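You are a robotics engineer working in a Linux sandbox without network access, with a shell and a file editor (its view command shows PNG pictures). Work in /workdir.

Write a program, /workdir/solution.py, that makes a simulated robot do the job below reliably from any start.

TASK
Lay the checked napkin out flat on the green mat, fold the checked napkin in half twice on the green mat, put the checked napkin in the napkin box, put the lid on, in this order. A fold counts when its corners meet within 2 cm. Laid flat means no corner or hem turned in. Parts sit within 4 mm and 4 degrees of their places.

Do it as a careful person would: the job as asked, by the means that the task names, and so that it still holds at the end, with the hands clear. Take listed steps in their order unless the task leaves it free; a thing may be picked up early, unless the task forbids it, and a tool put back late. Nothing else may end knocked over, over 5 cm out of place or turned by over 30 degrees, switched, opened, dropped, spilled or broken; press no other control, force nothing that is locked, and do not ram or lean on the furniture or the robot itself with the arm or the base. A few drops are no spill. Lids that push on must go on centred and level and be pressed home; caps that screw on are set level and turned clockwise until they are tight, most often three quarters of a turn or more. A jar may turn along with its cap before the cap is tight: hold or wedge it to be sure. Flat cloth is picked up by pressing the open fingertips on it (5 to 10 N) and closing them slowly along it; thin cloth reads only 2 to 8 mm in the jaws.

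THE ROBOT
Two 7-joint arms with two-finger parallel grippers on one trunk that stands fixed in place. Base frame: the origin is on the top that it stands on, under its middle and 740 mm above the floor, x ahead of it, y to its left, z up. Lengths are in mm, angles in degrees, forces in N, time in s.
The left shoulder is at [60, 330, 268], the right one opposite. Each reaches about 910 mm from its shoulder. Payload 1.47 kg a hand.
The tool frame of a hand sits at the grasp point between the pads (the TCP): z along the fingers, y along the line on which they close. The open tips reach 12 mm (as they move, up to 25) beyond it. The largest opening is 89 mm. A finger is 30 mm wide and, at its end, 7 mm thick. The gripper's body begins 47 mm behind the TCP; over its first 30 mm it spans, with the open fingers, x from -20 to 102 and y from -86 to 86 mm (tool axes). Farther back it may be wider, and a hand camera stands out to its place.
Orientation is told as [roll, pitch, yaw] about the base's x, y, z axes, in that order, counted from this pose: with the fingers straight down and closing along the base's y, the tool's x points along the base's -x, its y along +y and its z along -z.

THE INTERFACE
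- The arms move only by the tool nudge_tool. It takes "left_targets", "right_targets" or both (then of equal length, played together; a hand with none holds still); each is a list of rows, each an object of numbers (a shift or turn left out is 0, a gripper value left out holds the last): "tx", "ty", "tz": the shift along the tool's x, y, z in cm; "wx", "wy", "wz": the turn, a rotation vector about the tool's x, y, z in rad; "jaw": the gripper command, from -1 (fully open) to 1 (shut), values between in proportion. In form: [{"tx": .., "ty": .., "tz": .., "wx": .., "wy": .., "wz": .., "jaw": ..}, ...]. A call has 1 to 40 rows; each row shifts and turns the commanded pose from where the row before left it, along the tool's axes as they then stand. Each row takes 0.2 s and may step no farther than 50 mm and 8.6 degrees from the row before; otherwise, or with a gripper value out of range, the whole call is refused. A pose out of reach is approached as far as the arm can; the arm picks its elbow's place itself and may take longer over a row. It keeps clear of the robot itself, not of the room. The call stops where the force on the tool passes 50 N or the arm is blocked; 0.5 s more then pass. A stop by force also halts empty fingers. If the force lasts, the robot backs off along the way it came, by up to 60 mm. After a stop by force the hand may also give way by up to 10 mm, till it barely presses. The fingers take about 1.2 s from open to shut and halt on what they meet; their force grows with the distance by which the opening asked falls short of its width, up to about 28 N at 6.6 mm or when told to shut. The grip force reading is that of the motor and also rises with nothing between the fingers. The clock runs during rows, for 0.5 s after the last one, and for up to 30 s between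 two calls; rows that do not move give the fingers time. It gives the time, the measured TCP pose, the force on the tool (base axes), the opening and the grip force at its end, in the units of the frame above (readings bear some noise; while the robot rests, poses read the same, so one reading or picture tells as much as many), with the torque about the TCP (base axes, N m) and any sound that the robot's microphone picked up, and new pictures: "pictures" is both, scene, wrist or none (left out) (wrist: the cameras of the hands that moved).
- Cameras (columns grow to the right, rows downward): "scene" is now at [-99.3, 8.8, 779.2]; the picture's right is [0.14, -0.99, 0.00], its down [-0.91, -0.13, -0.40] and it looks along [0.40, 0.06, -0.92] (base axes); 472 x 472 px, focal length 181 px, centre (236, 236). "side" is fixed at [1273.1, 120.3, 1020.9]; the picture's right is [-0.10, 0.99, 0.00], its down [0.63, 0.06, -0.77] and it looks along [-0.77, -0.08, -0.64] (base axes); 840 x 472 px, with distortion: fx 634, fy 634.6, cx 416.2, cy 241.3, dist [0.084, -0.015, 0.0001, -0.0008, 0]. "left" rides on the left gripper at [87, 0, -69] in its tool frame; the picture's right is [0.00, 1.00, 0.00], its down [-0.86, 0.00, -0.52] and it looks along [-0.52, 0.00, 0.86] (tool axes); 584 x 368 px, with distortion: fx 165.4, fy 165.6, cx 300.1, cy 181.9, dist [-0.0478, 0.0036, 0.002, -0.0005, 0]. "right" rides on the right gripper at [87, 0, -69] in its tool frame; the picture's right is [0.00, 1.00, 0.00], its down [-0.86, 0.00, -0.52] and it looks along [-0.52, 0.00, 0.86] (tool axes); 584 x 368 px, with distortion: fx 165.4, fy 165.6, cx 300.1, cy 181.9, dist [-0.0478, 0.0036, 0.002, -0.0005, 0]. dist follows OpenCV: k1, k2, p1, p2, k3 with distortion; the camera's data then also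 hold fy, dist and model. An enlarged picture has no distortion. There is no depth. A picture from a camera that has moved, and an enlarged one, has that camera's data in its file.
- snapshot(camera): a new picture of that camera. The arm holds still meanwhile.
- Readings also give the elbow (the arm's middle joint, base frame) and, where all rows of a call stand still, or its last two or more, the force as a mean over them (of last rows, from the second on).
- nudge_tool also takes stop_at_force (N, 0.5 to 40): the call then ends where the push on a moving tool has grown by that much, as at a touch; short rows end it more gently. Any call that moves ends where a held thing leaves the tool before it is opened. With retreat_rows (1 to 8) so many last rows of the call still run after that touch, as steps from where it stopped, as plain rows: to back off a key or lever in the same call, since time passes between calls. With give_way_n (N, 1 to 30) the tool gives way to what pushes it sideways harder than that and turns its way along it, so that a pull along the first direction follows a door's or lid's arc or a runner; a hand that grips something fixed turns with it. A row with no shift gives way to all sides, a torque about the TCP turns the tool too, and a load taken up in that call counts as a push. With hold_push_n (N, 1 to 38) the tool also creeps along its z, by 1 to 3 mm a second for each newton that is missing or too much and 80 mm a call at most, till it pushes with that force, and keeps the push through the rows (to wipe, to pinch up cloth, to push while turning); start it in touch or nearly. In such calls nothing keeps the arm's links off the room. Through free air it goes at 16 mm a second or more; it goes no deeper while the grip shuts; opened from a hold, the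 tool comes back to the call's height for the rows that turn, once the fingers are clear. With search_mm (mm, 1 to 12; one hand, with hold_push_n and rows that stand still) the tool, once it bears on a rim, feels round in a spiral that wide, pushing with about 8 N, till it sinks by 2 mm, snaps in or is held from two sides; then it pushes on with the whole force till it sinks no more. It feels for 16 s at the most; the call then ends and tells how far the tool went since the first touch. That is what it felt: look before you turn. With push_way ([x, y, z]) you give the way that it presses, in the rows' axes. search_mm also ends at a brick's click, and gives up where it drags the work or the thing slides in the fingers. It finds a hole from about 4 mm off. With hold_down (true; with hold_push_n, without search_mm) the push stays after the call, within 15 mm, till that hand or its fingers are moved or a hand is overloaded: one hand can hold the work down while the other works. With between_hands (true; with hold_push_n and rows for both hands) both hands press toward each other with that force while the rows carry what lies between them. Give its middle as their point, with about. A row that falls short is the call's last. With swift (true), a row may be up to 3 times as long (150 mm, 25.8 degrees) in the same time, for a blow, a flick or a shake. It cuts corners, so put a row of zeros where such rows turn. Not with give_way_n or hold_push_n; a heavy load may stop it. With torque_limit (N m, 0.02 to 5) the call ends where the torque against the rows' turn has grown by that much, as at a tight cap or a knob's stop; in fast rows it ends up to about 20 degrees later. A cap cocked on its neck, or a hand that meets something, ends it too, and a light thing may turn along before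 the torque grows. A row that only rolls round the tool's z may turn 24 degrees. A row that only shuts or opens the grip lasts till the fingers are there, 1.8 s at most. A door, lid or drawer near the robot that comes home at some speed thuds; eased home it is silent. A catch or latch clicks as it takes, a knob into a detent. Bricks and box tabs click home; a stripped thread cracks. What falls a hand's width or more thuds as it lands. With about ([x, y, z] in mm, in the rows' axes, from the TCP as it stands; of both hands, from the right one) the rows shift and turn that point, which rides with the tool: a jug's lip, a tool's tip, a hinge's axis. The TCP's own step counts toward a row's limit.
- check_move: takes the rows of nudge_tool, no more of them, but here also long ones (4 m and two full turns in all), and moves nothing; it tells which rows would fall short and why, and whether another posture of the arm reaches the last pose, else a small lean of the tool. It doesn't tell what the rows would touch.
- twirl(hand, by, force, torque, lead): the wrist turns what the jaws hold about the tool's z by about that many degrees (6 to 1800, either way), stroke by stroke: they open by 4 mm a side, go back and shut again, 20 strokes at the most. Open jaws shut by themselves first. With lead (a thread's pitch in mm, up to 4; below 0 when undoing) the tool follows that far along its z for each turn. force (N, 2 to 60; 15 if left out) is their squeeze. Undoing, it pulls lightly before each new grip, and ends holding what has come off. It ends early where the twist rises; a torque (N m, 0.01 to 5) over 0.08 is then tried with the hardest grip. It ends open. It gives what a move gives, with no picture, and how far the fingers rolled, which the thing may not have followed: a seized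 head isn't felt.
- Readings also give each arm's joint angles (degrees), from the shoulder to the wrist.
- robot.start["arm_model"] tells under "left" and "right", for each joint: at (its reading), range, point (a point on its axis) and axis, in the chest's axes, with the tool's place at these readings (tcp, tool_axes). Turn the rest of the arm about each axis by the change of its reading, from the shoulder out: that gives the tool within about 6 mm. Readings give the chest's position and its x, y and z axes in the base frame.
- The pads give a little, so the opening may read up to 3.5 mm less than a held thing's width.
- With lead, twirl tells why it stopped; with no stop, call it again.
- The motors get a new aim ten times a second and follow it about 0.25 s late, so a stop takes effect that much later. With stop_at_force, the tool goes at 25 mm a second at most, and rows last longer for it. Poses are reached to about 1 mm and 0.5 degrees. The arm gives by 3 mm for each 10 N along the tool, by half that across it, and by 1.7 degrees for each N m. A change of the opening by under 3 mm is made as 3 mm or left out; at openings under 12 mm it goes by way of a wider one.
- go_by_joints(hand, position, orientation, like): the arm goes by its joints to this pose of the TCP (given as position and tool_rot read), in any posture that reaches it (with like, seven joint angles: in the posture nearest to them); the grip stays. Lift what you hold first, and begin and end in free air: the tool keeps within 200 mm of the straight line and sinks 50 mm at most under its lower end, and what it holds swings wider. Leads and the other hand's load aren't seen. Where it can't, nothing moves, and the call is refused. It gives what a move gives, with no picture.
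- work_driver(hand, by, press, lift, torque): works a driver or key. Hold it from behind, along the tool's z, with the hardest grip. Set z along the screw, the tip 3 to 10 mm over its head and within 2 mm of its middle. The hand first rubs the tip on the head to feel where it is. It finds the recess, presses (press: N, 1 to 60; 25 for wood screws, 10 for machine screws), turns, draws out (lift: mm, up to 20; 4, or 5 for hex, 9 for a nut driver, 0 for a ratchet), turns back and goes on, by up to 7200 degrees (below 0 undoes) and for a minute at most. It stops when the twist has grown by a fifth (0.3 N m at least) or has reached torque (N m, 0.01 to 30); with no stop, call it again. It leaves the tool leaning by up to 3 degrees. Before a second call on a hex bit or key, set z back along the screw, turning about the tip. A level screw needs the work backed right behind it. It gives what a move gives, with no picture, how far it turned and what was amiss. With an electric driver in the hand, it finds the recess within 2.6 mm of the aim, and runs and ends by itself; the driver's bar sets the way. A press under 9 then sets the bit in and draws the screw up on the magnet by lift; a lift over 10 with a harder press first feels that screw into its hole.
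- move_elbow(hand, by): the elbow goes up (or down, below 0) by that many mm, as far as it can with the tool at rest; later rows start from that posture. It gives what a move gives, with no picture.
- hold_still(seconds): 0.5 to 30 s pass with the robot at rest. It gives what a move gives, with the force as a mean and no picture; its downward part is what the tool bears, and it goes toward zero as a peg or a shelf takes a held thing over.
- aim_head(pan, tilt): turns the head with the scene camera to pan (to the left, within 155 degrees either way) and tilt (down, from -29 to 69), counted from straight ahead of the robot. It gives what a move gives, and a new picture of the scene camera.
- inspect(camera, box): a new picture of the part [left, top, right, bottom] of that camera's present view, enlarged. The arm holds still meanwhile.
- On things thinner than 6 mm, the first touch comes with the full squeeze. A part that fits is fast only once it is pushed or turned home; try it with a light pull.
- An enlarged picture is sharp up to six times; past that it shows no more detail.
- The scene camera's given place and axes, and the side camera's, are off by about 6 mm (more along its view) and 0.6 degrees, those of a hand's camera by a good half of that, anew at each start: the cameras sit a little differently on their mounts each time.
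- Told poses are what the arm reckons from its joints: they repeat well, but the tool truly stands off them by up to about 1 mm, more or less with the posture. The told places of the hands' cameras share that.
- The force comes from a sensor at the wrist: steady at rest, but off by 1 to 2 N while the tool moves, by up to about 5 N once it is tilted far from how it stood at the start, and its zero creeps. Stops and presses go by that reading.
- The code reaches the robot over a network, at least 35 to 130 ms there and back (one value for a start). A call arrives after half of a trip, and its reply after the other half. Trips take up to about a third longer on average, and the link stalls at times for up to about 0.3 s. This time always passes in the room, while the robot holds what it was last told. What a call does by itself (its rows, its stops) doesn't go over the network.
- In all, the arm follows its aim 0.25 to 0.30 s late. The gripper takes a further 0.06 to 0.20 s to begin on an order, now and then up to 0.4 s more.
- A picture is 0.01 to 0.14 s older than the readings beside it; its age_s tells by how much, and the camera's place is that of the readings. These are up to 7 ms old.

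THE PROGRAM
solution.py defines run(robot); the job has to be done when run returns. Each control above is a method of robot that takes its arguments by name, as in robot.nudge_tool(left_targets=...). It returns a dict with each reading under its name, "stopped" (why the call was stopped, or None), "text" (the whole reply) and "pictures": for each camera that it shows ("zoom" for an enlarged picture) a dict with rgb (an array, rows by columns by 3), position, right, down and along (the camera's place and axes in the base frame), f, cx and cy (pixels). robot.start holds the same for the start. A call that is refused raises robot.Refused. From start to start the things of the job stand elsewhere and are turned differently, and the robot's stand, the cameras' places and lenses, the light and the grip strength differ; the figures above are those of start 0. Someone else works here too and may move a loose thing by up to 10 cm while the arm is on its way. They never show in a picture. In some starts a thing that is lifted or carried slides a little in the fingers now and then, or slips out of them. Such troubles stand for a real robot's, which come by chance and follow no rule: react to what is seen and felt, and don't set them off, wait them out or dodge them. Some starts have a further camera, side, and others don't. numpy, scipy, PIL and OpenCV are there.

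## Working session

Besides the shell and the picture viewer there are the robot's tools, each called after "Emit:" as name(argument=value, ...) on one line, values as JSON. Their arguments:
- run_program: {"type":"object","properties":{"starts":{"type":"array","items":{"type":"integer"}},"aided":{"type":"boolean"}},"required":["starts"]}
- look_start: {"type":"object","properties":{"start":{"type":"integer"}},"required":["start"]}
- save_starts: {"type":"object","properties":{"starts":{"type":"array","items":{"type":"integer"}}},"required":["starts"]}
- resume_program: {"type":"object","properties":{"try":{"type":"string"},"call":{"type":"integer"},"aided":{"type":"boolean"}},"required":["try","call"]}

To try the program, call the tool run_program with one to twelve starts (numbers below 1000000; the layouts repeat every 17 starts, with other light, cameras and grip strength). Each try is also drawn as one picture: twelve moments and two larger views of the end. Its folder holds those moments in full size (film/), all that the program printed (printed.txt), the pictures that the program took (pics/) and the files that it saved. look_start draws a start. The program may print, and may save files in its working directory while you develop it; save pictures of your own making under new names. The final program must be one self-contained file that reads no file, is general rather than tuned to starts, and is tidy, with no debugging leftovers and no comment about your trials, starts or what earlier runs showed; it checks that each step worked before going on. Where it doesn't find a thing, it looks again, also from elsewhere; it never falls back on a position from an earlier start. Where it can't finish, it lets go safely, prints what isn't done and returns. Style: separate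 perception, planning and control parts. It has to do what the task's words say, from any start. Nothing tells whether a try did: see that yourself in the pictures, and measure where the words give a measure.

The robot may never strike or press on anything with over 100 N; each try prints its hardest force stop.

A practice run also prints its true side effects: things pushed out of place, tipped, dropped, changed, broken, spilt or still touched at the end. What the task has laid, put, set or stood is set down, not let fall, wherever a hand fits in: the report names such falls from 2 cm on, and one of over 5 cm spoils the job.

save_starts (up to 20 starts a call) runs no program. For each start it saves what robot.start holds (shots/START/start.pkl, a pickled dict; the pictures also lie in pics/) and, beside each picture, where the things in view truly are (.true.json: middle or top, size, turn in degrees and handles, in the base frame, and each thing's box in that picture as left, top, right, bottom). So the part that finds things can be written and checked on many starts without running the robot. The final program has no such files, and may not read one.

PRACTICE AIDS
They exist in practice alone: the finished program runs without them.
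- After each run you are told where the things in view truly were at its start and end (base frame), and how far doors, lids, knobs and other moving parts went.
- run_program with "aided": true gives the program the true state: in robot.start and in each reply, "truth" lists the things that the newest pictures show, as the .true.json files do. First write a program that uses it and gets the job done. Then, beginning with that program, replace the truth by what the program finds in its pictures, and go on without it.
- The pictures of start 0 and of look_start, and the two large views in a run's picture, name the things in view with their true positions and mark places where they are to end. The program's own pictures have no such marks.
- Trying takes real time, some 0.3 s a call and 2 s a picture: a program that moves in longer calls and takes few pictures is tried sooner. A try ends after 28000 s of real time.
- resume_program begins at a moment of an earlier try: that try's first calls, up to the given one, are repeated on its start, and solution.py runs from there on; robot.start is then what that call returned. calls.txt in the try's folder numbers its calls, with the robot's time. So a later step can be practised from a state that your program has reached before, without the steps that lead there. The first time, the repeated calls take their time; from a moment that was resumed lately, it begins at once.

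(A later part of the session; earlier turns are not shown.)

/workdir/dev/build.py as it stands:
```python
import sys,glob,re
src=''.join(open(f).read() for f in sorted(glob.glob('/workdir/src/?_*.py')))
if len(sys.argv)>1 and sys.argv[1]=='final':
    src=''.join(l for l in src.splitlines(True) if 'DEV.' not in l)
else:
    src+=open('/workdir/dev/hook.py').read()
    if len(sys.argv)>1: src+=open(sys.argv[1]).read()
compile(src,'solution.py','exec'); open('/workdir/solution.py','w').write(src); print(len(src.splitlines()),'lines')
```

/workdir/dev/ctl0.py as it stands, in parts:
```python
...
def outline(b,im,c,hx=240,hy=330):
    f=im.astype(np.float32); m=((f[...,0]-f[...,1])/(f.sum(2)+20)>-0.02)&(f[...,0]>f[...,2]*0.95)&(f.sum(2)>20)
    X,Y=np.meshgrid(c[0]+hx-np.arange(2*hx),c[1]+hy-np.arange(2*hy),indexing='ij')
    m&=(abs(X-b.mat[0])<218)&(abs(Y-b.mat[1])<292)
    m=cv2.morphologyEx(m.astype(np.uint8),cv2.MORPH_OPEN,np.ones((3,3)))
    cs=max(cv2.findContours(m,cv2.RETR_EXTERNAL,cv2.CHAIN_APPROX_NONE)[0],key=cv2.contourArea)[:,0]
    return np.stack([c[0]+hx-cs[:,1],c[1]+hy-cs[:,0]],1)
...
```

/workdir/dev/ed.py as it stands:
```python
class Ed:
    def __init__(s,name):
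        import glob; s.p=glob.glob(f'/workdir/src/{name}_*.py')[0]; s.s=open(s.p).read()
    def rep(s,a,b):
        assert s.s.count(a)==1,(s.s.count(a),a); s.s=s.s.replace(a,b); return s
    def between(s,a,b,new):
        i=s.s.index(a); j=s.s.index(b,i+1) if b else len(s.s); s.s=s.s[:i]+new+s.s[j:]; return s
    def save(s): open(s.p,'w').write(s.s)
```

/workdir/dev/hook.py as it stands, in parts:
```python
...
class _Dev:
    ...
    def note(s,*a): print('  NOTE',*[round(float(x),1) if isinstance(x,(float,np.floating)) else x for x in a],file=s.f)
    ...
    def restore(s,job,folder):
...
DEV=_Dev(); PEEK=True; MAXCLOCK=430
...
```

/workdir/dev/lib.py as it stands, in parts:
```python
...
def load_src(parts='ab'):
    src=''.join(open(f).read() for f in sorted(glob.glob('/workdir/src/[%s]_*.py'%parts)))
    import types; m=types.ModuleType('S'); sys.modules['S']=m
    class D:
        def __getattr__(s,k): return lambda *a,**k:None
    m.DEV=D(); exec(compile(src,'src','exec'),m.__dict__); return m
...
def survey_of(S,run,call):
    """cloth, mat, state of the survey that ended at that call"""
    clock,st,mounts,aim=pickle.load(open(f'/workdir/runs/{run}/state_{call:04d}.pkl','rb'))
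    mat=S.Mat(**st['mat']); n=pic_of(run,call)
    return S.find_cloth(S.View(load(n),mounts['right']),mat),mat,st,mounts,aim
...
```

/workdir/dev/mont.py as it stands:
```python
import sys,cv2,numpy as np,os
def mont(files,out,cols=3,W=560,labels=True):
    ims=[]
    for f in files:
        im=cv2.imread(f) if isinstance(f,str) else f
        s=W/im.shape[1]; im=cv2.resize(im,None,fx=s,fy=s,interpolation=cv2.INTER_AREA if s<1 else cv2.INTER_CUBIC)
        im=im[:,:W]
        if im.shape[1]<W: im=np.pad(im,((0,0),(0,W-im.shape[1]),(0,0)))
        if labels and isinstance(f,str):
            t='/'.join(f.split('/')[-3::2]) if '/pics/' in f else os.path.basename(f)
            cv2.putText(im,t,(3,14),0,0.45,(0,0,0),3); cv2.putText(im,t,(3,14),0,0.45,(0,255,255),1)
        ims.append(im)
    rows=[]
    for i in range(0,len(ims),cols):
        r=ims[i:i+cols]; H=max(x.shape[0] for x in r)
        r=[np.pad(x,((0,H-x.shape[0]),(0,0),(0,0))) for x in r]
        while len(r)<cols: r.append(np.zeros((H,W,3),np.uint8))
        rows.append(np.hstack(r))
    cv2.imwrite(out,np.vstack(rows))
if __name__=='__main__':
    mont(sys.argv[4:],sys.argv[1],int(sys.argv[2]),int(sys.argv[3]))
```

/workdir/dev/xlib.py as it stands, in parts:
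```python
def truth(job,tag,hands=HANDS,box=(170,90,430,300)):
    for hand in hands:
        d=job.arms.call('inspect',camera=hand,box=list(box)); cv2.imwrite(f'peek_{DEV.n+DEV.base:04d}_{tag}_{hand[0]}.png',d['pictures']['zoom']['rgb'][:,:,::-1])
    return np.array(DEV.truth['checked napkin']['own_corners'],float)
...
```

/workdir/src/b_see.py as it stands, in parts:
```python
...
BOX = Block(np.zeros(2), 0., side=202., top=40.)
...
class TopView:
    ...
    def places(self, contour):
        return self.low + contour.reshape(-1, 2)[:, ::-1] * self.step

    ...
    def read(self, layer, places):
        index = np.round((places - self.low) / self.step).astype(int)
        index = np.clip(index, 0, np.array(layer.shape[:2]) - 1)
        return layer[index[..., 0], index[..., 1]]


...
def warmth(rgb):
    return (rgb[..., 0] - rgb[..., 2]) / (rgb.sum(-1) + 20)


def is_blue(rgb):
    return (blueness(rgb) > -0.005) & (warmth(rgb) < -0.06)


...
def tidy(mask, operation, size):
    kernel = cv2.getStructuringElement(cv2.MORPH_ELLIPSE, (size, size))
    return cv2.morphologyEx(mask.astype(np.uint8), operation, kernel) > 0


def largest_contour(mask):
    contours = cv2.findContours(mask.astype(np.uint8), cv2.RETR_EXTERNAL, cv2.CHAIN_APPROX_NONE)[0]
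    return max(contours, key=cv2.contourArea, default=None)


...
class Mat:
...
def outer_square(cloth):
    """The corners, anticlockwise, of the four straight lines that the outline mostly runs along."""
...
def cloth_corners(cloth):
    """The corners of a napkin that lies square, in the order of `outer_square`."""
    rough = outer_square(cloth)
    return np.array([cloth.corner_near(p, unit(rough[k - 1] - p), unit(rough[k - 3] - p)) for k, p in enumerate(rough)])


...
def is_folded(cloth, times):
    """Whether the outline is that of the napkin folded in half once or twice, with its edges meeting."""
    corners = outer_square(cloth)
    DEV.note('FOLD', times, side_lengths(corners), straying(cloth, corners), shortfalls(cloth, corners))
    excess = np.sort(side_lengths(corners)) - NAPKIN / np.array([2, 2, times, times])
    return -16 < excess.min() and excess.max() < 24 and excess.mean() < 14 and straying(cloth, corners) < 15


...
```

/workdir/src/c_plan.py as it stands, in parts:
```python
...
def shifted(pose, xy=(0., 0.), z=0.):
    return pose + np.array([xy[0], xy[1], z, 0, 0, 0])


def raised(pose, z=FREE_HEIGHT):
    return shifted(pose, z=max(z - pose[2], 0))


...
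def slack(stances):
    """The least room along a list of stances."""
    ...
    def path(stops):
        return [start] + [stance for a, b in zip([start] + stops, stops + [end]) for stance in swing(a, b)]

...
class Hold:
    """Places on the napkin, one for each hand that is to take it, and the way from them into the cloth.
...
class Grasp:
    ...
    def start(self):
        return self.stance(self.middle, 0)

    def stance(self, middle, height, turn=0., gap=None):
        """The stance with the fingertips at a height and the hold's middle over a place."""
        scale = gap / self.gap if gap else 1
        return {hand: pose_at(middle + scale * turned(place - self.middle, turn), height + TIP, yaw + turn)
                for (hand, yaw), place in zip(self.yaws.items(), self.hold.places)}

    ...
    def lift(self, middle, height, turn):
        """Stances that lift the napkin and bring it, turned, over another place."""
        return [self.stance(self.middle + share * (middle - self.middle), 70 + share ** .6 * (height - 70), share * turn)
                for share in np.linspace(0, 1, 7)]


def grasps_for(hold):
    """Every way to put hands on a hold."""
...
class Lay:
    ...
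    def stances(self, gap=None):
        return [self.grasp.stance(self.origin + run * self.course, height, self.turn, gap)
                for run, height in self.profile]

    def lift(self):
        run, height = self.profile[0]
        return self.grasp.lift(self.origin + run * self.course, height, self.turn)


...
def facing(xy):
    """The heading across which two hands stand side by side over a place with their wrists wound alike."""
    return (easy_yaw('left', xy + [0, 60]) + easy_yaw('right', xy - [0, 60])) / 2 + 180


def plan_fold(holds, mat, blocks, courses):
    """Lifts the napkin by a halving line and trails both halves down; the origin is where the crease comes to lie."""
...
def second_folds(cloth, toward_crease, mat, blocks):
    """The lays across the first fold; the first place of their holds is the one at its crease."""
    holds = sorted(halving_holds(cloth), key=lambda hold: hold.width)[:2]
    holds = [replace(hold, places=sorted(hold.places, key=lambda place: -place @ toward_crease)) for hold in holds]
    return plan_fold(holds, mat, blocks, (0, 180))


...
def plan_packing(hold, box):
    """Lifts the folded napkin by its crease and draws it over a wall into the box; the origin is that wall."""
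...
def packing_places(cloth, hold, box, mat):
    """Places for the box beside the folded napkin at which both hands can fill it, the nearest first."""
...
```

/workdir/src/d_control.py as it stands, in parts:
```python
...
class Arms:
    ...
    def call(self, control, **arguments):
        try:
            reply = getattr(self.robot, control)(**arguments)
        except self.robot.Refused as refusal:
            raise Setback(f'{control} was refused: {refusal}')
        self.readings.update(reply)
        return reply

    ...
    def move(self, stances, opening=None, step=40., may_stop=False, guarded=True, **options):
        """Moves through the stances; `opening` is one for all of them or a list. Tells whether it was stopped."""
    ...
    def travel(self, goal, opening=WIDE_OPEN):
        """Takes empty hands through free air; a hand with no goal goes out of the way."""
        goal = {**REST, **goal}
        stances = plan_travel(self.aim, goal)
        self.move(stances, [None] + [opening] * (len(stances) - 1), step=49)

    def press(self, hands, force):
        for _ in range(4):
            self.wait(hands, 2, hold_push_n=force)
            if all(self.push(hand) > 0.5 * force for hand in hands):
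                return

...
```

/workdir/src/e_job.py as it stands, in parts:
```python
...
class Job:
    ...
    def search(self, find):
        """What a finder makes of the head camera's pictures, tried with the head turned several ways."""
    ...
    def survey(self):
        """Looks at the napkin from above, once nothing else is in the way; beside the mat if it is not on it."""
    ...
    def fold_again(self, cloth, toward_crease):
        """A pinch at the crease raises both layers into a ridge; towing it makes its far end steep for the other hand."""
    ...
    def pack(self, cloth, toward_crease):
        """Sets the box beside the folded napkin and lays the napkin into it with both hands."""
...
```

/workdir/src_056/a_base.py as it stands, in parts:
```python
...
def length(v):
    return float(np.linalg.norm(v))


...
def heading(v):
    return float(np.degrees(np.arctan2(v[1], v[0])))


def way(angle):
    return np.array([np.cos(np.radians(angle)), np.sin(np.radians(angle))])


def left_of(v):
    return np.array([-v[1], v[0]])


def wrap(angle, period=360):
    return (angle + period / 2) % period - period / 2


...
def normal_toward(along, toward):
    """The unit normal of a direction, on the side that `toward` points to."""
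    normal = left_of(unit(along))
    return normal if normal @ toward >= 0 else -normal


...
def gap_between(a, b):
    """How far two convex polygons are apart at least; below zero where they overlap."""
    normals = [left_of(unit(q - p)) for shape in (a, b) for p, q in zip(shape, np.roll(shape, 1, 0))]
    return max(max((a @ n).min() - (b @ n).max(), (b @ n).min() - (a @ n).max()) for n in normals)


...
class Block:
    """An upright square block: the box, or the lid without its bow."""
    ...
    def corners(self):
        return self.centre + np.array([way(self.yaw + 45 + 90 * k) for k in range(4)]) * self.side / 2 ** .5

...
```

View /workdir/v/m.png

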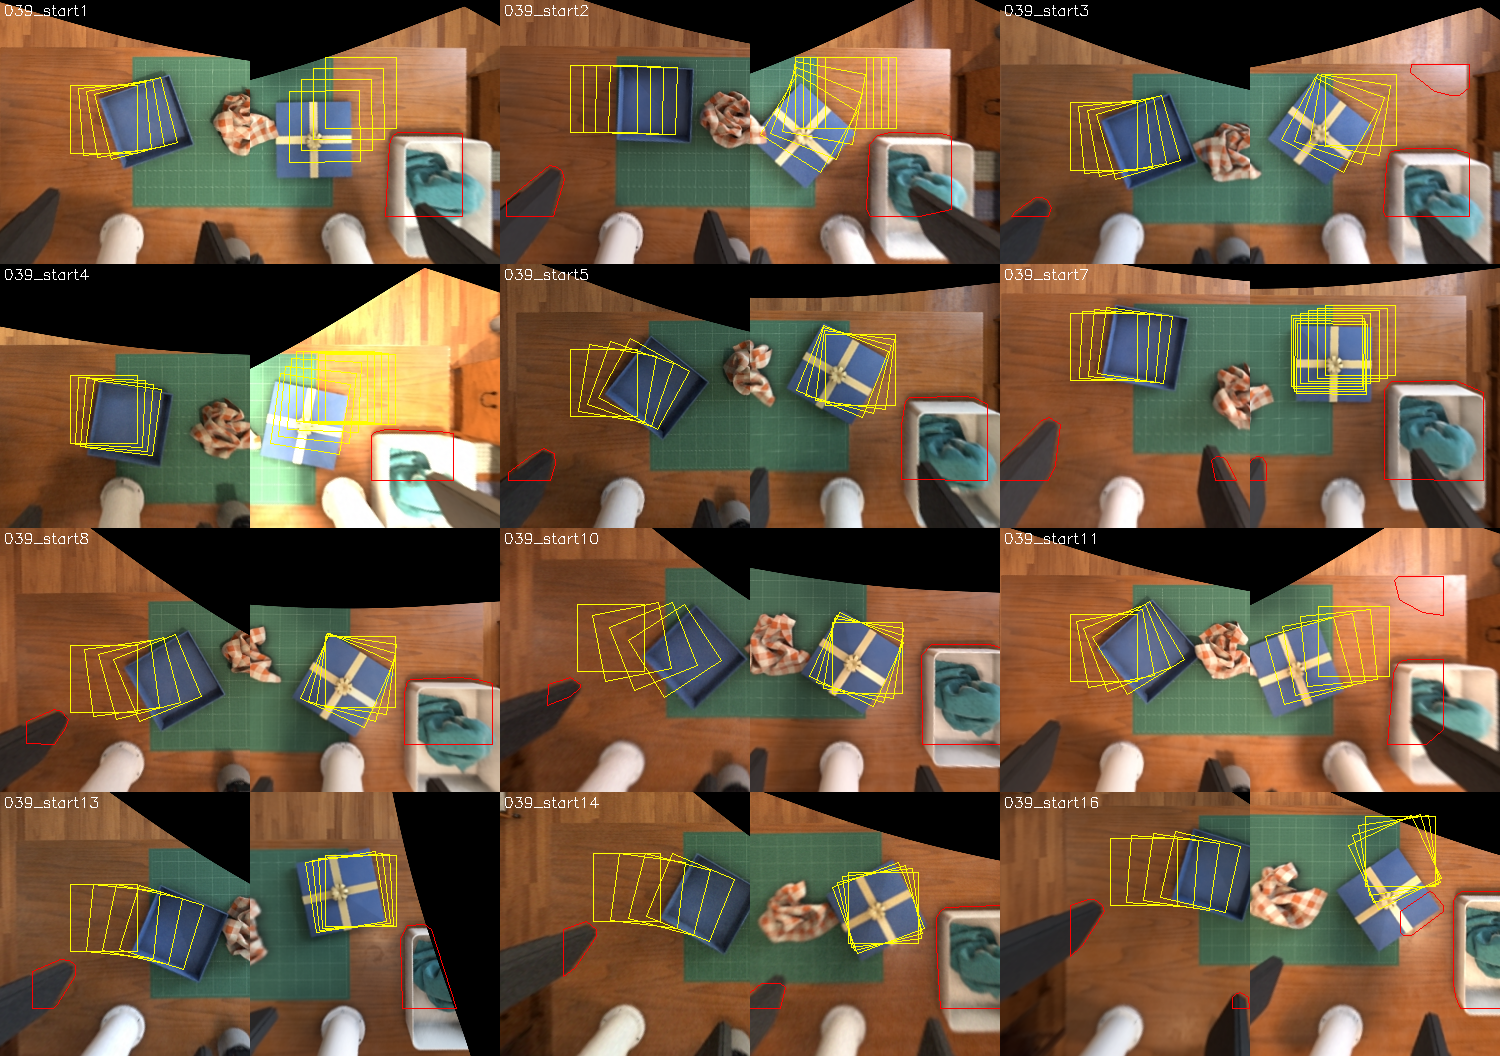

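```bash
cd /workdir; cat > dev/e57b.py <<'E'
from ed import Ed
Ed('b').between("    tint, light = warmth(top.rgb)", "# ----- napkin ---", '''    tint, light = warmth(top.rgb), top.rgb.sum(-1)
    tint, light = tint / np.percentile(tint[wood], 70), light / np.median(light[wood])
    pale = tidy(wood & (tint < 0.5) & (light > 0.7) & ~is_blue(top.rgb), cv2.MORPH_CLOSE, 3)
    count, labels = cv2.connectedComponents(tidy(pale, cv2.MORPH_OPEN, 3).astype(np.uint8))
    outlines = []
    for blob in (labels == k for k in range(1, count)):
        grown = tidy(blob, cv2.MORPH_DILATE, 7)
        glare = (wood & grown & (np.abs(tint - 0.6) < 0.1)).sum() > 0.4 * (wood & grown & ~blob).sum()
        if blob.sum() > 60 and np.percentile(light[blob], 75) > 1 and not glare:
            outlines.append(top.places(cv2.approxPolyDP(cv2.convexHull(largest_contour(grown)), 1, True)))
    return outlines


''').save()
E
cd dev; PYTHONPATH=. python3 e57b.py; cd ..; python3 dev/t_tub.py 039_start{1,2,3,4,5,7,8,10,11,13,14,16} | awk '{printf "%s %s %s | ", $1,$2,$3}'; echo
cat > dev/t_pack2.py <<'E'
import sys; sys.path.insert(0,'/workdir/dev')
from lib import *
S=load_src('abc'); globals().update({k:v for k,v in S.__dict__.items() if k[0]!='_'})
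from types import SimpleNamespace as NS
for mx in (265,365):
  mat=Mat(np.array([mx-225,-300.]),np.array([mx+225,300.]))
  for x in (370,390,410):
    for y in (-60,-90,-120):
      out=[]
      for c in (0,180):
        m=np.array([x,y],float); course=way(facing(m)+c); Q=Block(m,heading(course),164,0).corners()
        S.outer_square=lambda cl:Q
        h=Hold('hem',[m+course*50+s*60.6*left_of(course) for s in (1,-1)],-course,32,160)
        p=next(packing_places(NS(centre=m),h,BOX,mat),None); lay=p and next(plan_packing(h,p))
        out.append(p and (p.centre,round(p.yaw),round(lay.turn),round(slack(lay.stances()))))
      print(mx,x,y,round(facing(m)),out)
E
python3 dev/t_pack2.py
```

```text
039_start1 box 0 | 039_start1 lid 1 | 039_start2 box 0 | 039_start2 lid 1 | 039_start3 box 0 | 039_start3 lid 1 | 039_start4 box 0 | 039_start4 lid 1 | 039_start5 box 0 | 039_start5 lid 2 | 039_start7 box 0 | 039_start7 lid 1 | 039_start8 box 0 | 039_start8 lid 1 | 039_start10 box 0 | 039_start10 lid 1 | 039_start11 box 0 | 039_start11 lid 2 | 039_start13 box 0 | 039_start13 lid 1 | 039_start14 box 0 | 039_start14 lid 1 | 039_start16 box 0 | 039_start16 lid 1 | 
265 370 -60 -6 [None, (array([340., 185.]), 21, 27, 14)]
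265 370 -90 -10 [None, (array([340., 155.]), 17, 27, 13)]
265 370 -120 -13 [None, (array([370., 125.]), 13, 26, 16)]
265 390 -60 -6 [None, (array([330., 170.]), 19, 25, 12)]
265 390 -90 -9 [None, (array([330., 140.]), 15, 25, 11)]
265 390 -120 -13 [None, (array([330., 110.]), 12, 25, 10)]
265 410 -60 -6 [None, (array([350., 170.]), 19, 25, 15)]
265 410 -90 -9 [None, (array([350., 140.]), 15, 25, 14)]
265 410 -120 -12 [None, (array([350., 110.]), 12, 24, 13)]
365 370 -60 -6 [(array([430., 185.]), 19, 25, 14), (array([340., 185.]), 21, 27, 14)]
365 370 -90 -10 [(array([430., 155.]), 16, 25, 13), (array([340., 155.]), 17, 27, 13)]
365 370 -120 -13 [(array([430., 125.]), 13, 26, 12), (array([370., 125.]), 13, 26, 16)]
365 390 -60 -6 [(array([420., 185.]), 19, 25, 12), (array([330., 170.]), 19, 25, 12)]
365 390 -90 -9 [(array([420., 155.]), 16, 25, 11), (array([330., 140.]), 15, 25, 11)]
365 390 -120 -13 [(array([420., 125.]), 13, 26, 11), (array([330., 110.]), 12, 25, 10)]
365 410 -60 -6 [(array([410., 185.]), 19, 26, 11), (array([350., 170.]), 19, 25, 15)]
365 410 -90 -9 [(array([440., 155.]), 16, 25, 14), (array([350., 140.]), 15, 25, 14)]
365 410 -120 -12 [(array([440., 125.]), 13, 25, 14), (array([350., 110.]), 12, 24, 13)]
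```

```bash
cd /workdir; cat > dev/e57c.py <<'E'
from ed import Ed
Ed('c').rep("def plan_fold(holds, mat, blocks, courses):","def plan_fold(holds, mat, blocks, place, courses):"
).rep("best = np.clip([410., 0.], mat.low + 100, mat.high - 100)","best = np.clip(place, mat.low + 105, mat.high - 105)"
).rep("mat, blocks, (90, -90))","mat, blocks, (410., 0.), (90, -90))").rep("return plan_fold(holds, mat, blocks, (0, 180))","return plan_fold(holds, mat, blocks, (400., -110.), (180,))"
).rep('''    """The lays across the first fold; the first place of their holds is the one at its crease."""
''','''    """The lays across the first fold, which leave room for the box; their holds begin at its crease."""
''').between("def packing_places(",None,'''def packing_places(cloth, hold, box, mat):
    """Places for the box beside the folded napkin at which both hands can fill it, the best first."""
    napkin, options = outer_square(cloth), []
    for shift in itertools.product(range(-90, 61, 25), range(200, 300, 15)):
        centre = cloth.centre + shift
        place = replace(box, centre=centre, yaw=box.yaw + wrap(facing(centre) - box.yaw, 90))
        if gap_between(place.corners(), napkin) > 30 and place.corners()[:, 0].max() < mat.high[0] + 25:
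            lay = next(plan_packing(hold, place), None)
            options += [(length(shift) - 5 * slack(lay.stances()), place)] if lay else []
    return [place for _, place in sorted(options, key=lambda option: option[0])]
''').save()
E
cd dev; PYTHONPATH=. python3 e57c.py; cd ..; sed -i 's/p=next(packing_places(NS(centre=m),h,BOX,mat),None)/p=(packing_places(NS(centre=m),h,BOX,mat)+[None])[0]/; s/for c in (0,180)/for c in (180,)/' dev/t_pack2.py; time python3 dev/t_pack2.py
cat > dev/t_f2.py <<'E'
import sys; sys.path.insert(0,'/workdir/dev')
from lib import *
S=load_src('abc'); globals().update({k:v for k,v in S.__dict__.items() if k[0]!='_'})
import re,time
for f in sorted(glob.glob('runs/039_start*/log.txt')):
    m=re.search(r'STAGE folded once call (\d+)',open(f).read())
    r=f.split('/')[1]; cloth,mat,st,mounts,aim=survey_of(S,r,int(m.group(1))); t0=time.time()
    blocks={k:Block(**v) for k,v in st['blocks'].items()}
    lay=next(second_folds(cloth,st['extra'],mat,blocks),None)
    print(r,cloth.centre,mat.centre,lay and (lay.origin-77*lay.course,round(lay.turn),round(slack(lay.stances())),round(slack(lay.lift())),list(lay.grasp.yaws)),round(time.time()-t0,1))
E
python3 dev/t_f2.py
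```

```text
265 370 -60 -6 [(array([330., 185.]), 21, 27, 13)]
265 370 -90 -10 [(array([355., 170.]), 19, 28, 15)]
265 370 -120 -13 [(array([355., 125.]), 14, 26, 14)]
265 390 -60 -6 [(array([350., 185.]), 21, 27, 16)]
265 390 -90 -9 [(array([350., 155.]), 17, 26, 14)]
265 390 -120 -13 [(array([375., 125.]), 13, 26, 16)]
265 410 -60 -6 [(array([345., 185.]), 21, 27, 15)]
265 410 -90 -9 [(array([370., 155.]), 17, 26, 16)]
265 410 -120 -12 [(array([370., 125.]), 13, 26, 16)]
365 370 -60 -6 [(array([330., 185.]), 21, 27, 13)]
365 370 -90 -10 [(array([355., 170.]), 19, 28, 15)]
365 370 -120 -13 [(array([430., 125.]), 13, 26, 16)]
365 390 -60 -6 [(array([350., 185.]), 21, 27, 16)]
365 390 -90 -9 [(array([350., 155.]), 17, 26, 14)]
365 390 -120 -13 [(array([375., 125.]), 13, 26, 16)]
365 410 -60 -6 [(array([345., 185.]), 21, 27, 15)]
365 410 -90 -9 [(array([370., 155.]), 17, 26, 16)]
365 410 -120 -12 [(array([395., 125.]), 13, 26, 16)]
039_start1 [383.4   5. ] [366.   0.] (array([ 400., -110.]), -11, 18, 19, ['right', 'left']) 0.0
039_start10 [380.4   7.6] [ 414.  -100.5] (array([ 400., -110.]), -13, 16, 16, ['right', 'left']) 0.0
039_start11 [383.2   4.7] [364.5   0. ] (array([ 400., -110.]), -14, 18, 20, ['right', 'left']) 0.0
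039_start13 [383.6   3.8] [364.5 -49.5] (array([ 400., -110.]), -11, 18, 20, ['right', 'left']) 0.0
039_start14 [382.6   7.7] [ 417.  -148.5] (array([ 400., -110.]), -12, 18, 22, ['right', 'left']) 0.0
039_start16 [412.7 -32.2] [ 465.  -199.5] (array([ 400., -110.]), -10, 18, 22, ['right', 'left']) 0.0
039_start2 [386.5   4.5] [364.5  54. ] (array([ 400., -110.]), -11, 18, 22, ['right', 'left']) 0.0
039_start3 [358.   -5.1] [315.   -1.5] (array([ 400., -110.]), -12, 18, 19, ['left', 'right']) 0.0
039_start4 [308.3   3.6] [265.5  52.5] (array([ 362., -110.]), -11, 13, 13, ['right', 'left']) 0.0
039_start5 [385.3   4.8] [366.  -49.5] (array([ 400., -110.]), -11, 18, 22, ['right', 'left']) 0.0
039_start7 [387.4   5.8] [414.   -1.5] (array([ 400., -110.]), -11, 18, 22, ['right', 'left']) 0.0
039_start8 [356.8   3.8] [313.5 -51. ] (array([ 400., -110.]), -12, 18, 20, ['right', 'left']) 0.0
real	0m4.097s
user	0m4.089s
sys	0m0.068s
```

```bash
cd /workdir; cat > dev/x41.py <<'E'

def variant():
    L=open('/workdir/dev/variants.txt').read().split(); open('/workdir/dev/variants.txt','w').write(' '.join(L[1:])); DEV.note('INFO variant',L[0]); return L[0]
def corners_now(): return np.array(DEV.truth['checked napkin']['own_corners'],float)
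def nudge(job,cloth,course,side,to):
    a=job.arms; Q=cloth_corners(cloth)
    def rep(tag):
        C=corners_now()[DEV.order]; D=np.linalg.norm(C[:,None]-C,axis=-1)
        DEV.note('REL',tag,np.round(np.c_[(C[:,:2]-o)@-course,(C[:,:2]-o)@side,C[:,2]]).astype(int).tolist(),'spread',D.max())
    o=max(Q,key=lambda q:q@(course+side)); rep('start')
    pts=cloth.outline[(cloth.outline-o)@side>-45]; far=((pts-o)@-course).max()
    DEV.note('INFO far',far)
    xy=o-(far+16)*course-20*side
    g=max(grasps_for(Hold('hem',[xy],course)),key=lambda g:slack([g.start])); hand=list(g.yaws)[0]; p=g.start[hand]
    a.travel({hand:raised(p)},0)
    a.move([{hand:shifted(p,z=20)},{hand:shifted(p,z=2.5)}],step=25); a.press([hand],2)
    a.move([a.stance([hand],(far+16-7-to)*course)],step=3); 
    z=a.call('inspect',camera=hand,box=[170,110,430,290]); cv2.imwrite(f'peek_{DEV.n+DEV.base:04d}_nudge_l.png',z['pictures']['zoom']['rgb'][:,:,::-1]); rep('pushed')
    a.move([a.stance([hand],-8*course),a.stance([hand],-10*course,30)],step=8)
    cloth=job.survey(); rep('after'); is_folded(cloth,2)
    return cloth
def experiment(robot):
    V=variant().split(','); job=Job(robot); DEV.restore(job,V[0]); job.clutter=[]
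    cloth=job.survey()
    toward=job.extra; cloth,course=job.fold_again(cloth,toward)
    if V[-1].startswith('n'): cloth=nudge(job,cloth,course,normal_toward(course,-toward),float(V[-1][1:]))
    job.pack(cloth,course)
E
python3 dev/build.py dev/x41.py; echo "039_start8,n150" > dev/variants.txt
```

```text
1948 lines
```

Emit:
resume_program(try="039_start8", call=159, aided=true)

```text
start 8: the program ran to its end; ended at 319 s after 30 calls; force stops 0; side effects: none; picture: runs/057_start8/film.png
truly, at the start (base frame, mm): checked napkin middle [383.0, -50.0, 22.0], its own corners [[463.0, -90.0, 1.0], [407.0, 15.0, 1.0], [423.0, -12.0, 23.0], [300.0, -149.0, 12.0]], 18% lying open; green mat top [315.0, -50.0, 0.0], turned 90.0 degrees; napkin box top [309.0, 169.0, 4.0], turned -151.0 degrees; napkin box middle [309.0, 169.0, 20.0], turned -151.0 degrees; bow lid middle [294.0, -331.0, 22.0], turned 148.0 degrees
truly, at the end (base frame, mm): checked napkin middle [404.0, -149.0, 10.0], its own corners [[486.0, -58.0, 6.0], [439.0, -164.0, 1.0], [520.0, -236.0, 6.0], [479.0, -50.0, 8.0]], 34% lying open; green mat top [315.0, -50.0, 0.0], turned 90.0 degrees; napkin box top [312.0, 380.0, 4.0], turned -180.0 degrees; napkin box middle [312.0, 380.0, 20.0], turned -180.0 degrees; bow lid middle [312.0, -384.0, 22.0], turned -179.0 degrees
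Traceback (most recent call last):
  File "solution.py", line 1920, in run
    try: (experiment if 'experiment' in globals() else _run)(DEV.wrap(robot))
         ~~~~~~~~~~~~~~~~~~~~~~~~~~~~~~~~~~~~~~~~~~~~~~~~~~~^^^^^^^^^^^^^^^^^
  File "solution.py", line 1946, in experiment
    toward=job.extra; cloth,course=job.fold_again(cloth,toward)
                                   ~~~~~~~~~~~~~~^^^^^^^^^^^^^^
  File "solution.py", line 1725, in fold_again
    raise Setback('the second fold is askew')
<run_path>.Setback: the second fold is askew
```

```bash
cd /workdir; cut -c1-260 runs/057_start8/log.txt | grep -v "TRUE"; python3 dev/mont.py v/m.png 4 380 runs/057_start8/peek* runs/057_start8/top_*
```

```text
  NOTE INFO variant 039_start8,n150
  NOTE restored 276.6 276.9
[160 3s c277.9] nudge 2  l:[300.4 480.8 259.5] [   0.     0.1 -179.8] F[0.3, -0.4, -0.4] M[0.05, 0.07, -0.01] o88.8 g0 j[-11, -7, -24] r:[288.6   0.1 369.5] [  0.   12.1 179.7] F[0.8, -0.6, -0.4] M[0.08, 0.09, 0.02] o88.8 g0 j[153, -22, 73]
[161 4s c277.9] snaps  {'camera': 'right'}
[162 5s c277.9] inspe  {'camera': 'right', 'box': [184, 37, 457, 224]}
[163 12s c282.5] nudge 13  l:[355.6  63.7 109.9] [  0.1  -0.3 -90.1] F[0.5, -0.4, -0.6] M[0.05, 0.09, -0.01] o30.4 g0 j[52, 6, 127] r:[356.6 -62.2 109.8] [ 0.   0.  89.9] F[0.6, -0.5, -0.3] M[0.06, 0.08, 0.0] o29.6 g0 j[137, -4, 135]
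[164 13s c282.5] check 15 
    ! every row is in reach
  NOTE plan middle w160 rl t-12 c169 -235
  NOTE REL before [[-156, 73, 1], [-155, 75, 1], [159, 79, 4], [160, 80, 3]]
[165 16s c283.7] nudge 3  r:[355.7 -61.9  27.4] [ 0.1  0.1 89.9] F[0.7, -0.4, 0.1] M[0.05, 0.1, 0.01] o29.6 g0 j[145, 16, 121]
[166 22s c284.7] nudge 2 {'hold_push_n': 5.0} r:[356.7 -61.5  26.5] [ 0.  -0.1 90. ] F[-0.6, -1.5, 5.9] M[0.04, 0.1, 0.01] o30.0 g0 j[145, 16, 120]
[167 35s c286.1] nudge 1 {'hold_push_n': 5.0} r:[357.3 -61.2  26.9] [-0.3 -0.2 90. ] F[1.4, -0.3, 4.7] M[0.03, 0.03, 0.0] o3.1 g28 j[145, 16, 120]
[168 41s c286.9] nudge 1  r:[355.7 -61.8  38.6] [ 0.  -0.1 90. ] F[0.4, -0.4, -0.3] M[0.04, 0.07, 0.0] o1.7 g28 j[143, 13, 123]
[169 56s c289.8] nudge 7  l:[355.6  62.7  35.1] [ -0.1   0.  -90.1] F[0.3, -0.8, -0.3] M[0.11, 0.07, -0.02] o30.4 g0 j[46, -19, 146] r:[356.8 -62.   69.1] [ 0.  -0.1 90. ] F[0.6, -0.1, -0.2] M[0.01, 0.09, -0.01] o1.7 g28 j[139, 5, 128]
[170 61s c291.0] nudge 1  l:[355.7  62.6  35. ] [ -0.1   0.  -90.1] F[0.4, -0.7, -0.4] M[0.09, 0.08, -0.02] o40.3 g0 j[46, -19, 146]
[171 67s c292.2] nudge 3  l:[355.9  45.   34.6] [ -0.1   0.  -90.1] F[0.3, -0.4, -0.4] M[0.06, 0.07, -0.02] o40.3 g0 j[44, -21, 149] r:[356.2 -79.4  69. ] [ 0.  -0.1 89.9] F[0.6, -0.1, -0.1] M[0.01, 0.09, 0.0] o1.7 g28 j[137, 2, 128]
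[172 69s c292.2] inspe  {'camera': 'left', 'box': [110, 50, 490, 310]}
  NOTE REL tent [[-144, 64, 2], [-144, 67, 1], [143, 63, 4], [147, 65, 4]]
[173 77s c294.1] nudge 1  l:[355.7  45.1  34.5] [ -0.1   0.  -90.1] F[0.2, -0.3, -0.5] M[0.04, 0.06, -0.02] o9.2 g27 j[44, -21, 149]
  NOTE INFO ridge 9.2
[174 83s c295.5] nudge 3  l:[355.7  45.1  34.4] [ -0.1   0.  -90.1] F[0.4, -0.3, -0.4] M[0.04, 0.08, -0.02] o18.1 g0 j[44, -21, 149]
[175 92s c297.3] nudge 1  l:[355.8  45.1  34.4] [  0.    0.  -90.1] F[0.3, -0.4, -0.5] M[0.05, 0.07, -0.02] o8.4 g25 j[44, -21, 149]
  NOTE INFO ridge 8.4
[176 99s c298.9] nudge 3  l:[355.8  45.1  34.3] [  0.    0.  -90.1] F[0.4, -0.4, -0.4] M[0.05, 0.08, -0.02] o26.5 g0 j[44, -21, 149]
[177 107s c300.3] nudge 1  l:[355.8  45.1  34.3] [  0.    0.  -90.1] F[0.3, -0.4, -0.5] M[0.05, 0.06, -0.02] o8.0 g28 j[44, -21, 149]
  NOTE INFO ridge 8.0
[178 116s c301.7] nudge 4  l:[355.6  45.2  74.5] [  0.    0.  -90.1] F[0.5, -0.5, -0.7] M[0.07, 0.08, -0.03] o7.6 g28 j[50, -9, 140] r:[357.2 -80.3  74.5] [ 0.  -0.1 89.9] F[0.7, -0.3, 0.0] M[0.04, 0.1, -0.01] o1.7 g28 j[136, 1, 129]
[179 117s c301.7] inspe  {'camera': 'right', 'box': [110, 50, 490, 310]}
[180 118s c301.7] inspe  {'camera': 'left', 'box': [110, 50, 490, 310]}
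  NOTE REL pinched [[-130, 70, 1], [-137, 68, 1], [116, 78, 2], [139, 67, 4]]
[181 137s c305.3] nudge 14  l:[568.5 -79.  201.9] [   0.1    0.2 -101.1] F[0.2, -0.6, -0.8] M[0.07, 0.05, -0.02] o7.6 g28 j[40, -28, 131] r:[ 543.8 -202.2  202.7] [ 0.2  0.1 78.7] F[0.7, -0.1, -0.2] M[0.01, 0.09, 0.02] o1.7 g28 j[126, 11, 108]
[182 142s c306.5] nudge 3  l:[568.2 -79.1 202.2] [   0.2    0.1 -101.1] F[0.3, -0.6, -0.5] M[0.08, 0.07, -0.02] o7.6 g28 j[40, -28, 131] r:[ 543.3 -201.8  202.5] [ 0.2  0.1 78.8] F[0.6, -0.1, -0.2] M[0.0, 0.08, 0.02] o1.7 g28 j[126, 11, 108]
[183 143s c306.5] inspe  {'camera': 'left', 'box': [110, 50, 490, 310]}
  NOTE REL hang [[234, 71, 34], [182, -32, 1], [241, 79, 50], [275, -79, -34]]
[184 178s c312.0] nudge 24  l:[350.3 -36.5  29.7] [  -0.1    0.  -101.6] F[1.0, -0.8, 1.6] M[0.06, 0.04, -0.03] o7.6 g28 j[45, -33, 153] r:[ 325.6 -159.3   28.6] [ 0.1  0.1 78.8] F[0.7, -0.3, 0.7] M[0.02, 0.07, 0.02] o1.7 g28 j[134, -7, 139]
[185 180s c312.0] inspe  {'camera': 'left', 'box': [110, 50, 490, 310]}
  NOTE REL landed [[152, 67, 6], [126, -45, 1], [145, 73, 8], [218, -99, 8]]
[186 191s c314.1] nudge 7  l:[337.1 -33.5  60.6] [  -0.2    0.  -101.5] F[0.3, -0.5, -0.3] M[0.07, 0.06, -0.02] o27.9 g0 j[50, -26, 150] r:[ 312.5 -157.    61.1] [ 0.1  0.1 78.4] F[0.6, -0.2, -0.3] M[0.03, 0.1, 0.0] o28.3 g0 j[137, -20, 150]
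[187 198s c318.4] nudge 17  l:[299.4 480.3 259.6] [   0.2   -0.2 -179.9] F[0.5, -0.5, -0.5] M[0.05, 0.08, -0.02] o88.4 g0 j[-2, -1, -31] r:[288.1   0.3 368.6] [  0.3  11.9 179.8] F[0.8, -0.5, -0.1] M[0.07, 0.11, 0.01] o88.8 g0 j[148, -24, 75]
[188 199s c318.4] snaps  {'camera': 'right'}
[189 201s c318.4] inspe  {'camera': 'right', 'box': [182, 36, 456, 224]}
  NOTE REL end [[151, 68, 6], [126, -45, 1], [142, 75, 8], [220, -100, 6]]
  NOTE RESULT [11, 108, 116, 121, 181, 190] top 31.0
  NOTE STAGE folded twice call 189
  NOTE FOLD 2 [228.2 174.2 235.9 173.7] 26.6 [43.8 24.6 28.5  4.3]
  NOTE EXCEPTION Traceback (most recent call last):
  File "solution.py", line 1920, in run
    try: (experiment if 'experiment' in globals() else _run)(DEV.wrap(robot))
         ~~~~~~~~~~~~~~~~~~~~~~~~~~~~~~~~~~~~~~~~~~~~~~~~~~~^^^^^^^^^^^^^^^^^
  File "solution.py", line 1946, in experiment
    toward=job.extra; cloth,course=job.fold_again(cloth,toward)
                                   ~~~~~~~~~~~~~~^^^^^^^^^^^^^^
  File "solution.py", line 1725, in fold_again
    raise Setback('the second fold is askew')
<run_path>.Setback: the second fold is askew
```

View /workdir/v/m.png

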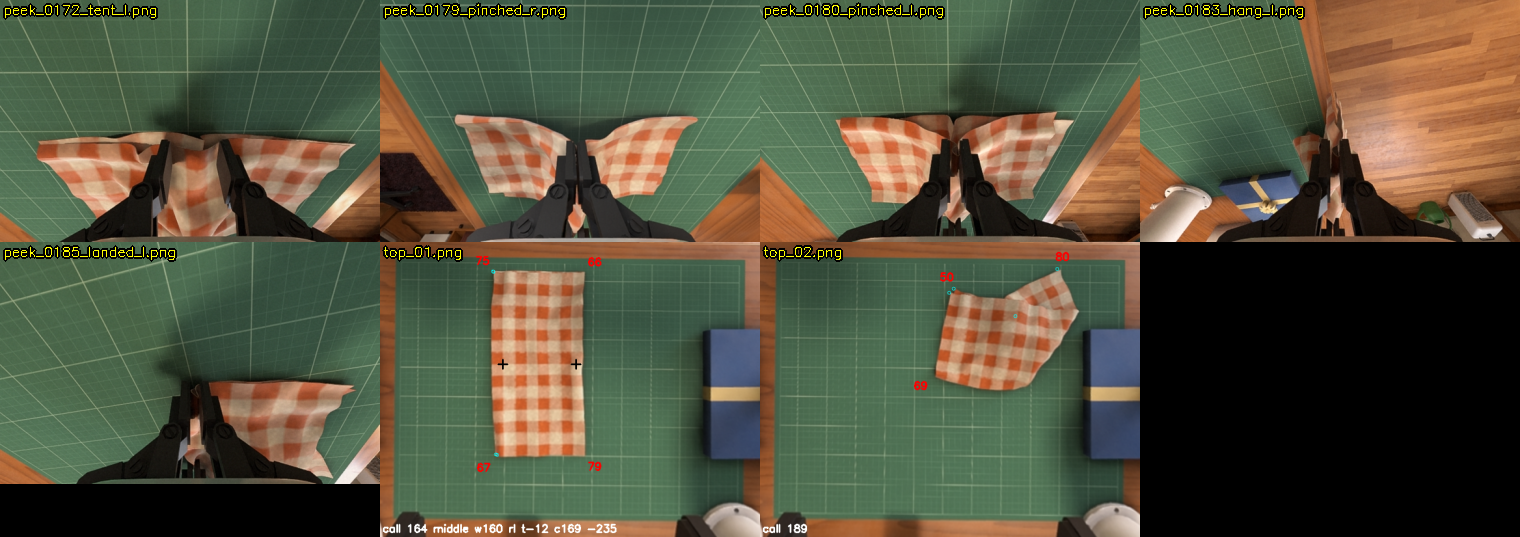

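```bash
cd /workdir; ls dev; for r in 022 027 028; do for f in runs/${r}_start*/log.txt; do echo "$f $(grep -E 'RESULT|STAGE fold' $f | sed 's/  NOTE //' | tr '\n' ' ' | cut -c1-260)"; done; done | grep -E "RESULT|STAGE"; for r in runs/029* runs/03[0-8]*; do echo "== $r"; grep -E "NOTE (RESULT|INFO variant|plan)" $r/log.txt | sed 's/  NOTE //' | tr '\n' ';' | cut -c1-500; echo; done
```

```text
base.py
build.py
cam.py
ctl0.py
e1.py
e2.py
e27.py
e28.py
e57.py
e57b.py
e57c.py
ed.py
hook.py
last.sh
lg.sh
lib.py
many.sh
mont.py
pinches.py
rel.sh
show.sh
sum.sh
t1.py
t2.py
t27.py
t28.py
t3.py
t33.py
t38.py
t4.py
t5.py
t6.py
t_f2.py
t_pack.py
t_pack2.py
t_tub.py
variants.txt
x23.py
x25.py
x28.py
x29.py
x30.py
x32.py
x34.py
x34_.py
x37.py
x39.py
x40.py
x41.py
xlib.py
xmid.py
runs/022_start14/log.txt STAGE folded once call 142 STAGE folded twice call 165 
runs/022_start3/log.txt STAGE folded once call 136 STAGE folded twice call 158 
runs/022_start7/log.txt STAGE folded once call 206 
runs/022_start9/log.txt STAGE folded once call 151 STAGE folded twice call 173 
runs/027_start3/log.txt STAGE folded once call 195 STAGE folded twice call 231 
runs/027_start9/log.txt STAGE folded once call 261 
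runs/028_start1/log.txt RESULT f1 Z press [14, 41, 298, 302, 307, 310] top 23.0 STAGE folded once call 190 RESULT f2 Z fall [22, 23, 38, 41, 50, 54] top 29.0 STAGE folded twice call 210 RESULT packed [34, 36, 37, 41, 62, 72] top 37.0 
runs/028_start10/log.txt RESULT f1 Z press [9, 61, 272, 278, 304, 309] top 20.0 STAGE folded once call 193 RESULT f2 Z press [30, 41, 66, 69, 98, 118] top 44.0 STAGE folded twice call 214 RESULT packed [32, 51, 77, 90, 105, 124] top 45.0 
runs/028_start2/log.txt RESULT f1 Z fall [11, 12, 309, 312, 312, 315] top 15.0 STAGE folded once call 206 RESULT f2 C fall [10, 83, 88, 141, 157, 163] top 29.0 STAGE folded twice call 221 RESULT packed [17, 58, 63, 105, 121, 125] top 57.0 
runs/028_start5/log.txt RESULT f1 O press [18, 23, 289, 299, 301, 310] top 14.0 STAGE folded once call 186 RESULT f2 Z fall [16, 17, 18, 27, 30, 40] top 17.0 STAGE folded twice call 207 RESULT packed [84, 101, 109, 132, 200, 242] top 60.0 
runs/028_start6/log.txt RESULT f1 Z fall [5, 16, 308, 308, 309, 309] top 17.0 STAGE folded once call 179 RESULT f2 Z fall [9, 11, 14, 158, 160, 161] top 25.0 STAGE folded twice call 198 RESULT packed [44, 55, 85, 141, 170, 178] top 47.0 
runs/028_start7/log.txt RESULT f1 Z press [19, 39, 294, 295, 312, 312] top 22.0 STAGE folded once call 217 RESULT f2 Z press [46, 51, 69, 112, 145, 151] top 29.0 STAGE folded twice call 238 RESULT packed [32, 68, 80, 104, 137, 145] top 53.0 
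runs/028_start8/log.txt RESULT f1 C fall [6, 21, 303, 307, 314, 318] top 15.0 STAGE folded once call 152 
runs/028_start9/log.txt RESULT f1 C press [12, 19, 299, 299, 311, 311] top 16.0 STAGE folded once call 155 RESULT f2 Z press [85, 109, 112, 141, 174, 204] top 43.0 STAGE folded twice call 176 RESULT packed [34, 75, 82, 114, 141, 175] top 57.0 
== runs/029_start2

== runs/030_start6

== runs/031_start2
plan corner w162 rl t95 c180 -70;RESULT f2 [8, 9, 11, 19, 26, 29] top 38.0;plan corner w308 l t0 c-46 -110;RESULT packed [13, 16, 186, 190, 195, 199] top 51.0;

== runs/032_start2

== runs/033_start2
plan middle w160 lr t3 c90 -235;RESULT f2 [5, 8, 9, 34, 37, 38] top 25.0;

== runs/034_start2
INFO variant none;plan middle w160 lr t3 c90 -235;RESULT f2 [7, 90, 91, 104, 137, 141] top 38.0;

== runs/035_start2
INFO variant high;plan middle w160 lr t3 c90 -235;RESULT f2 [24, 58, 67, 101, 122, 123] top 34.0;

== runs/036_start2
INFO variant Mfirst;plan middle w160 lr t3 c90 -235;RESULT f2 [6, 16, 16, 19, 19, 20] top 26.0;

== runs/037_start2

== runs/038_start2
plan middle w160 lr t3 c90 -235;RESULT [7, 9, 9, 22, 23, 26] top 16.0;plan hem w157 l t8 c89 -30;RESULT [7, 34, 94, 96, 97, 97] top 52.0;
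```

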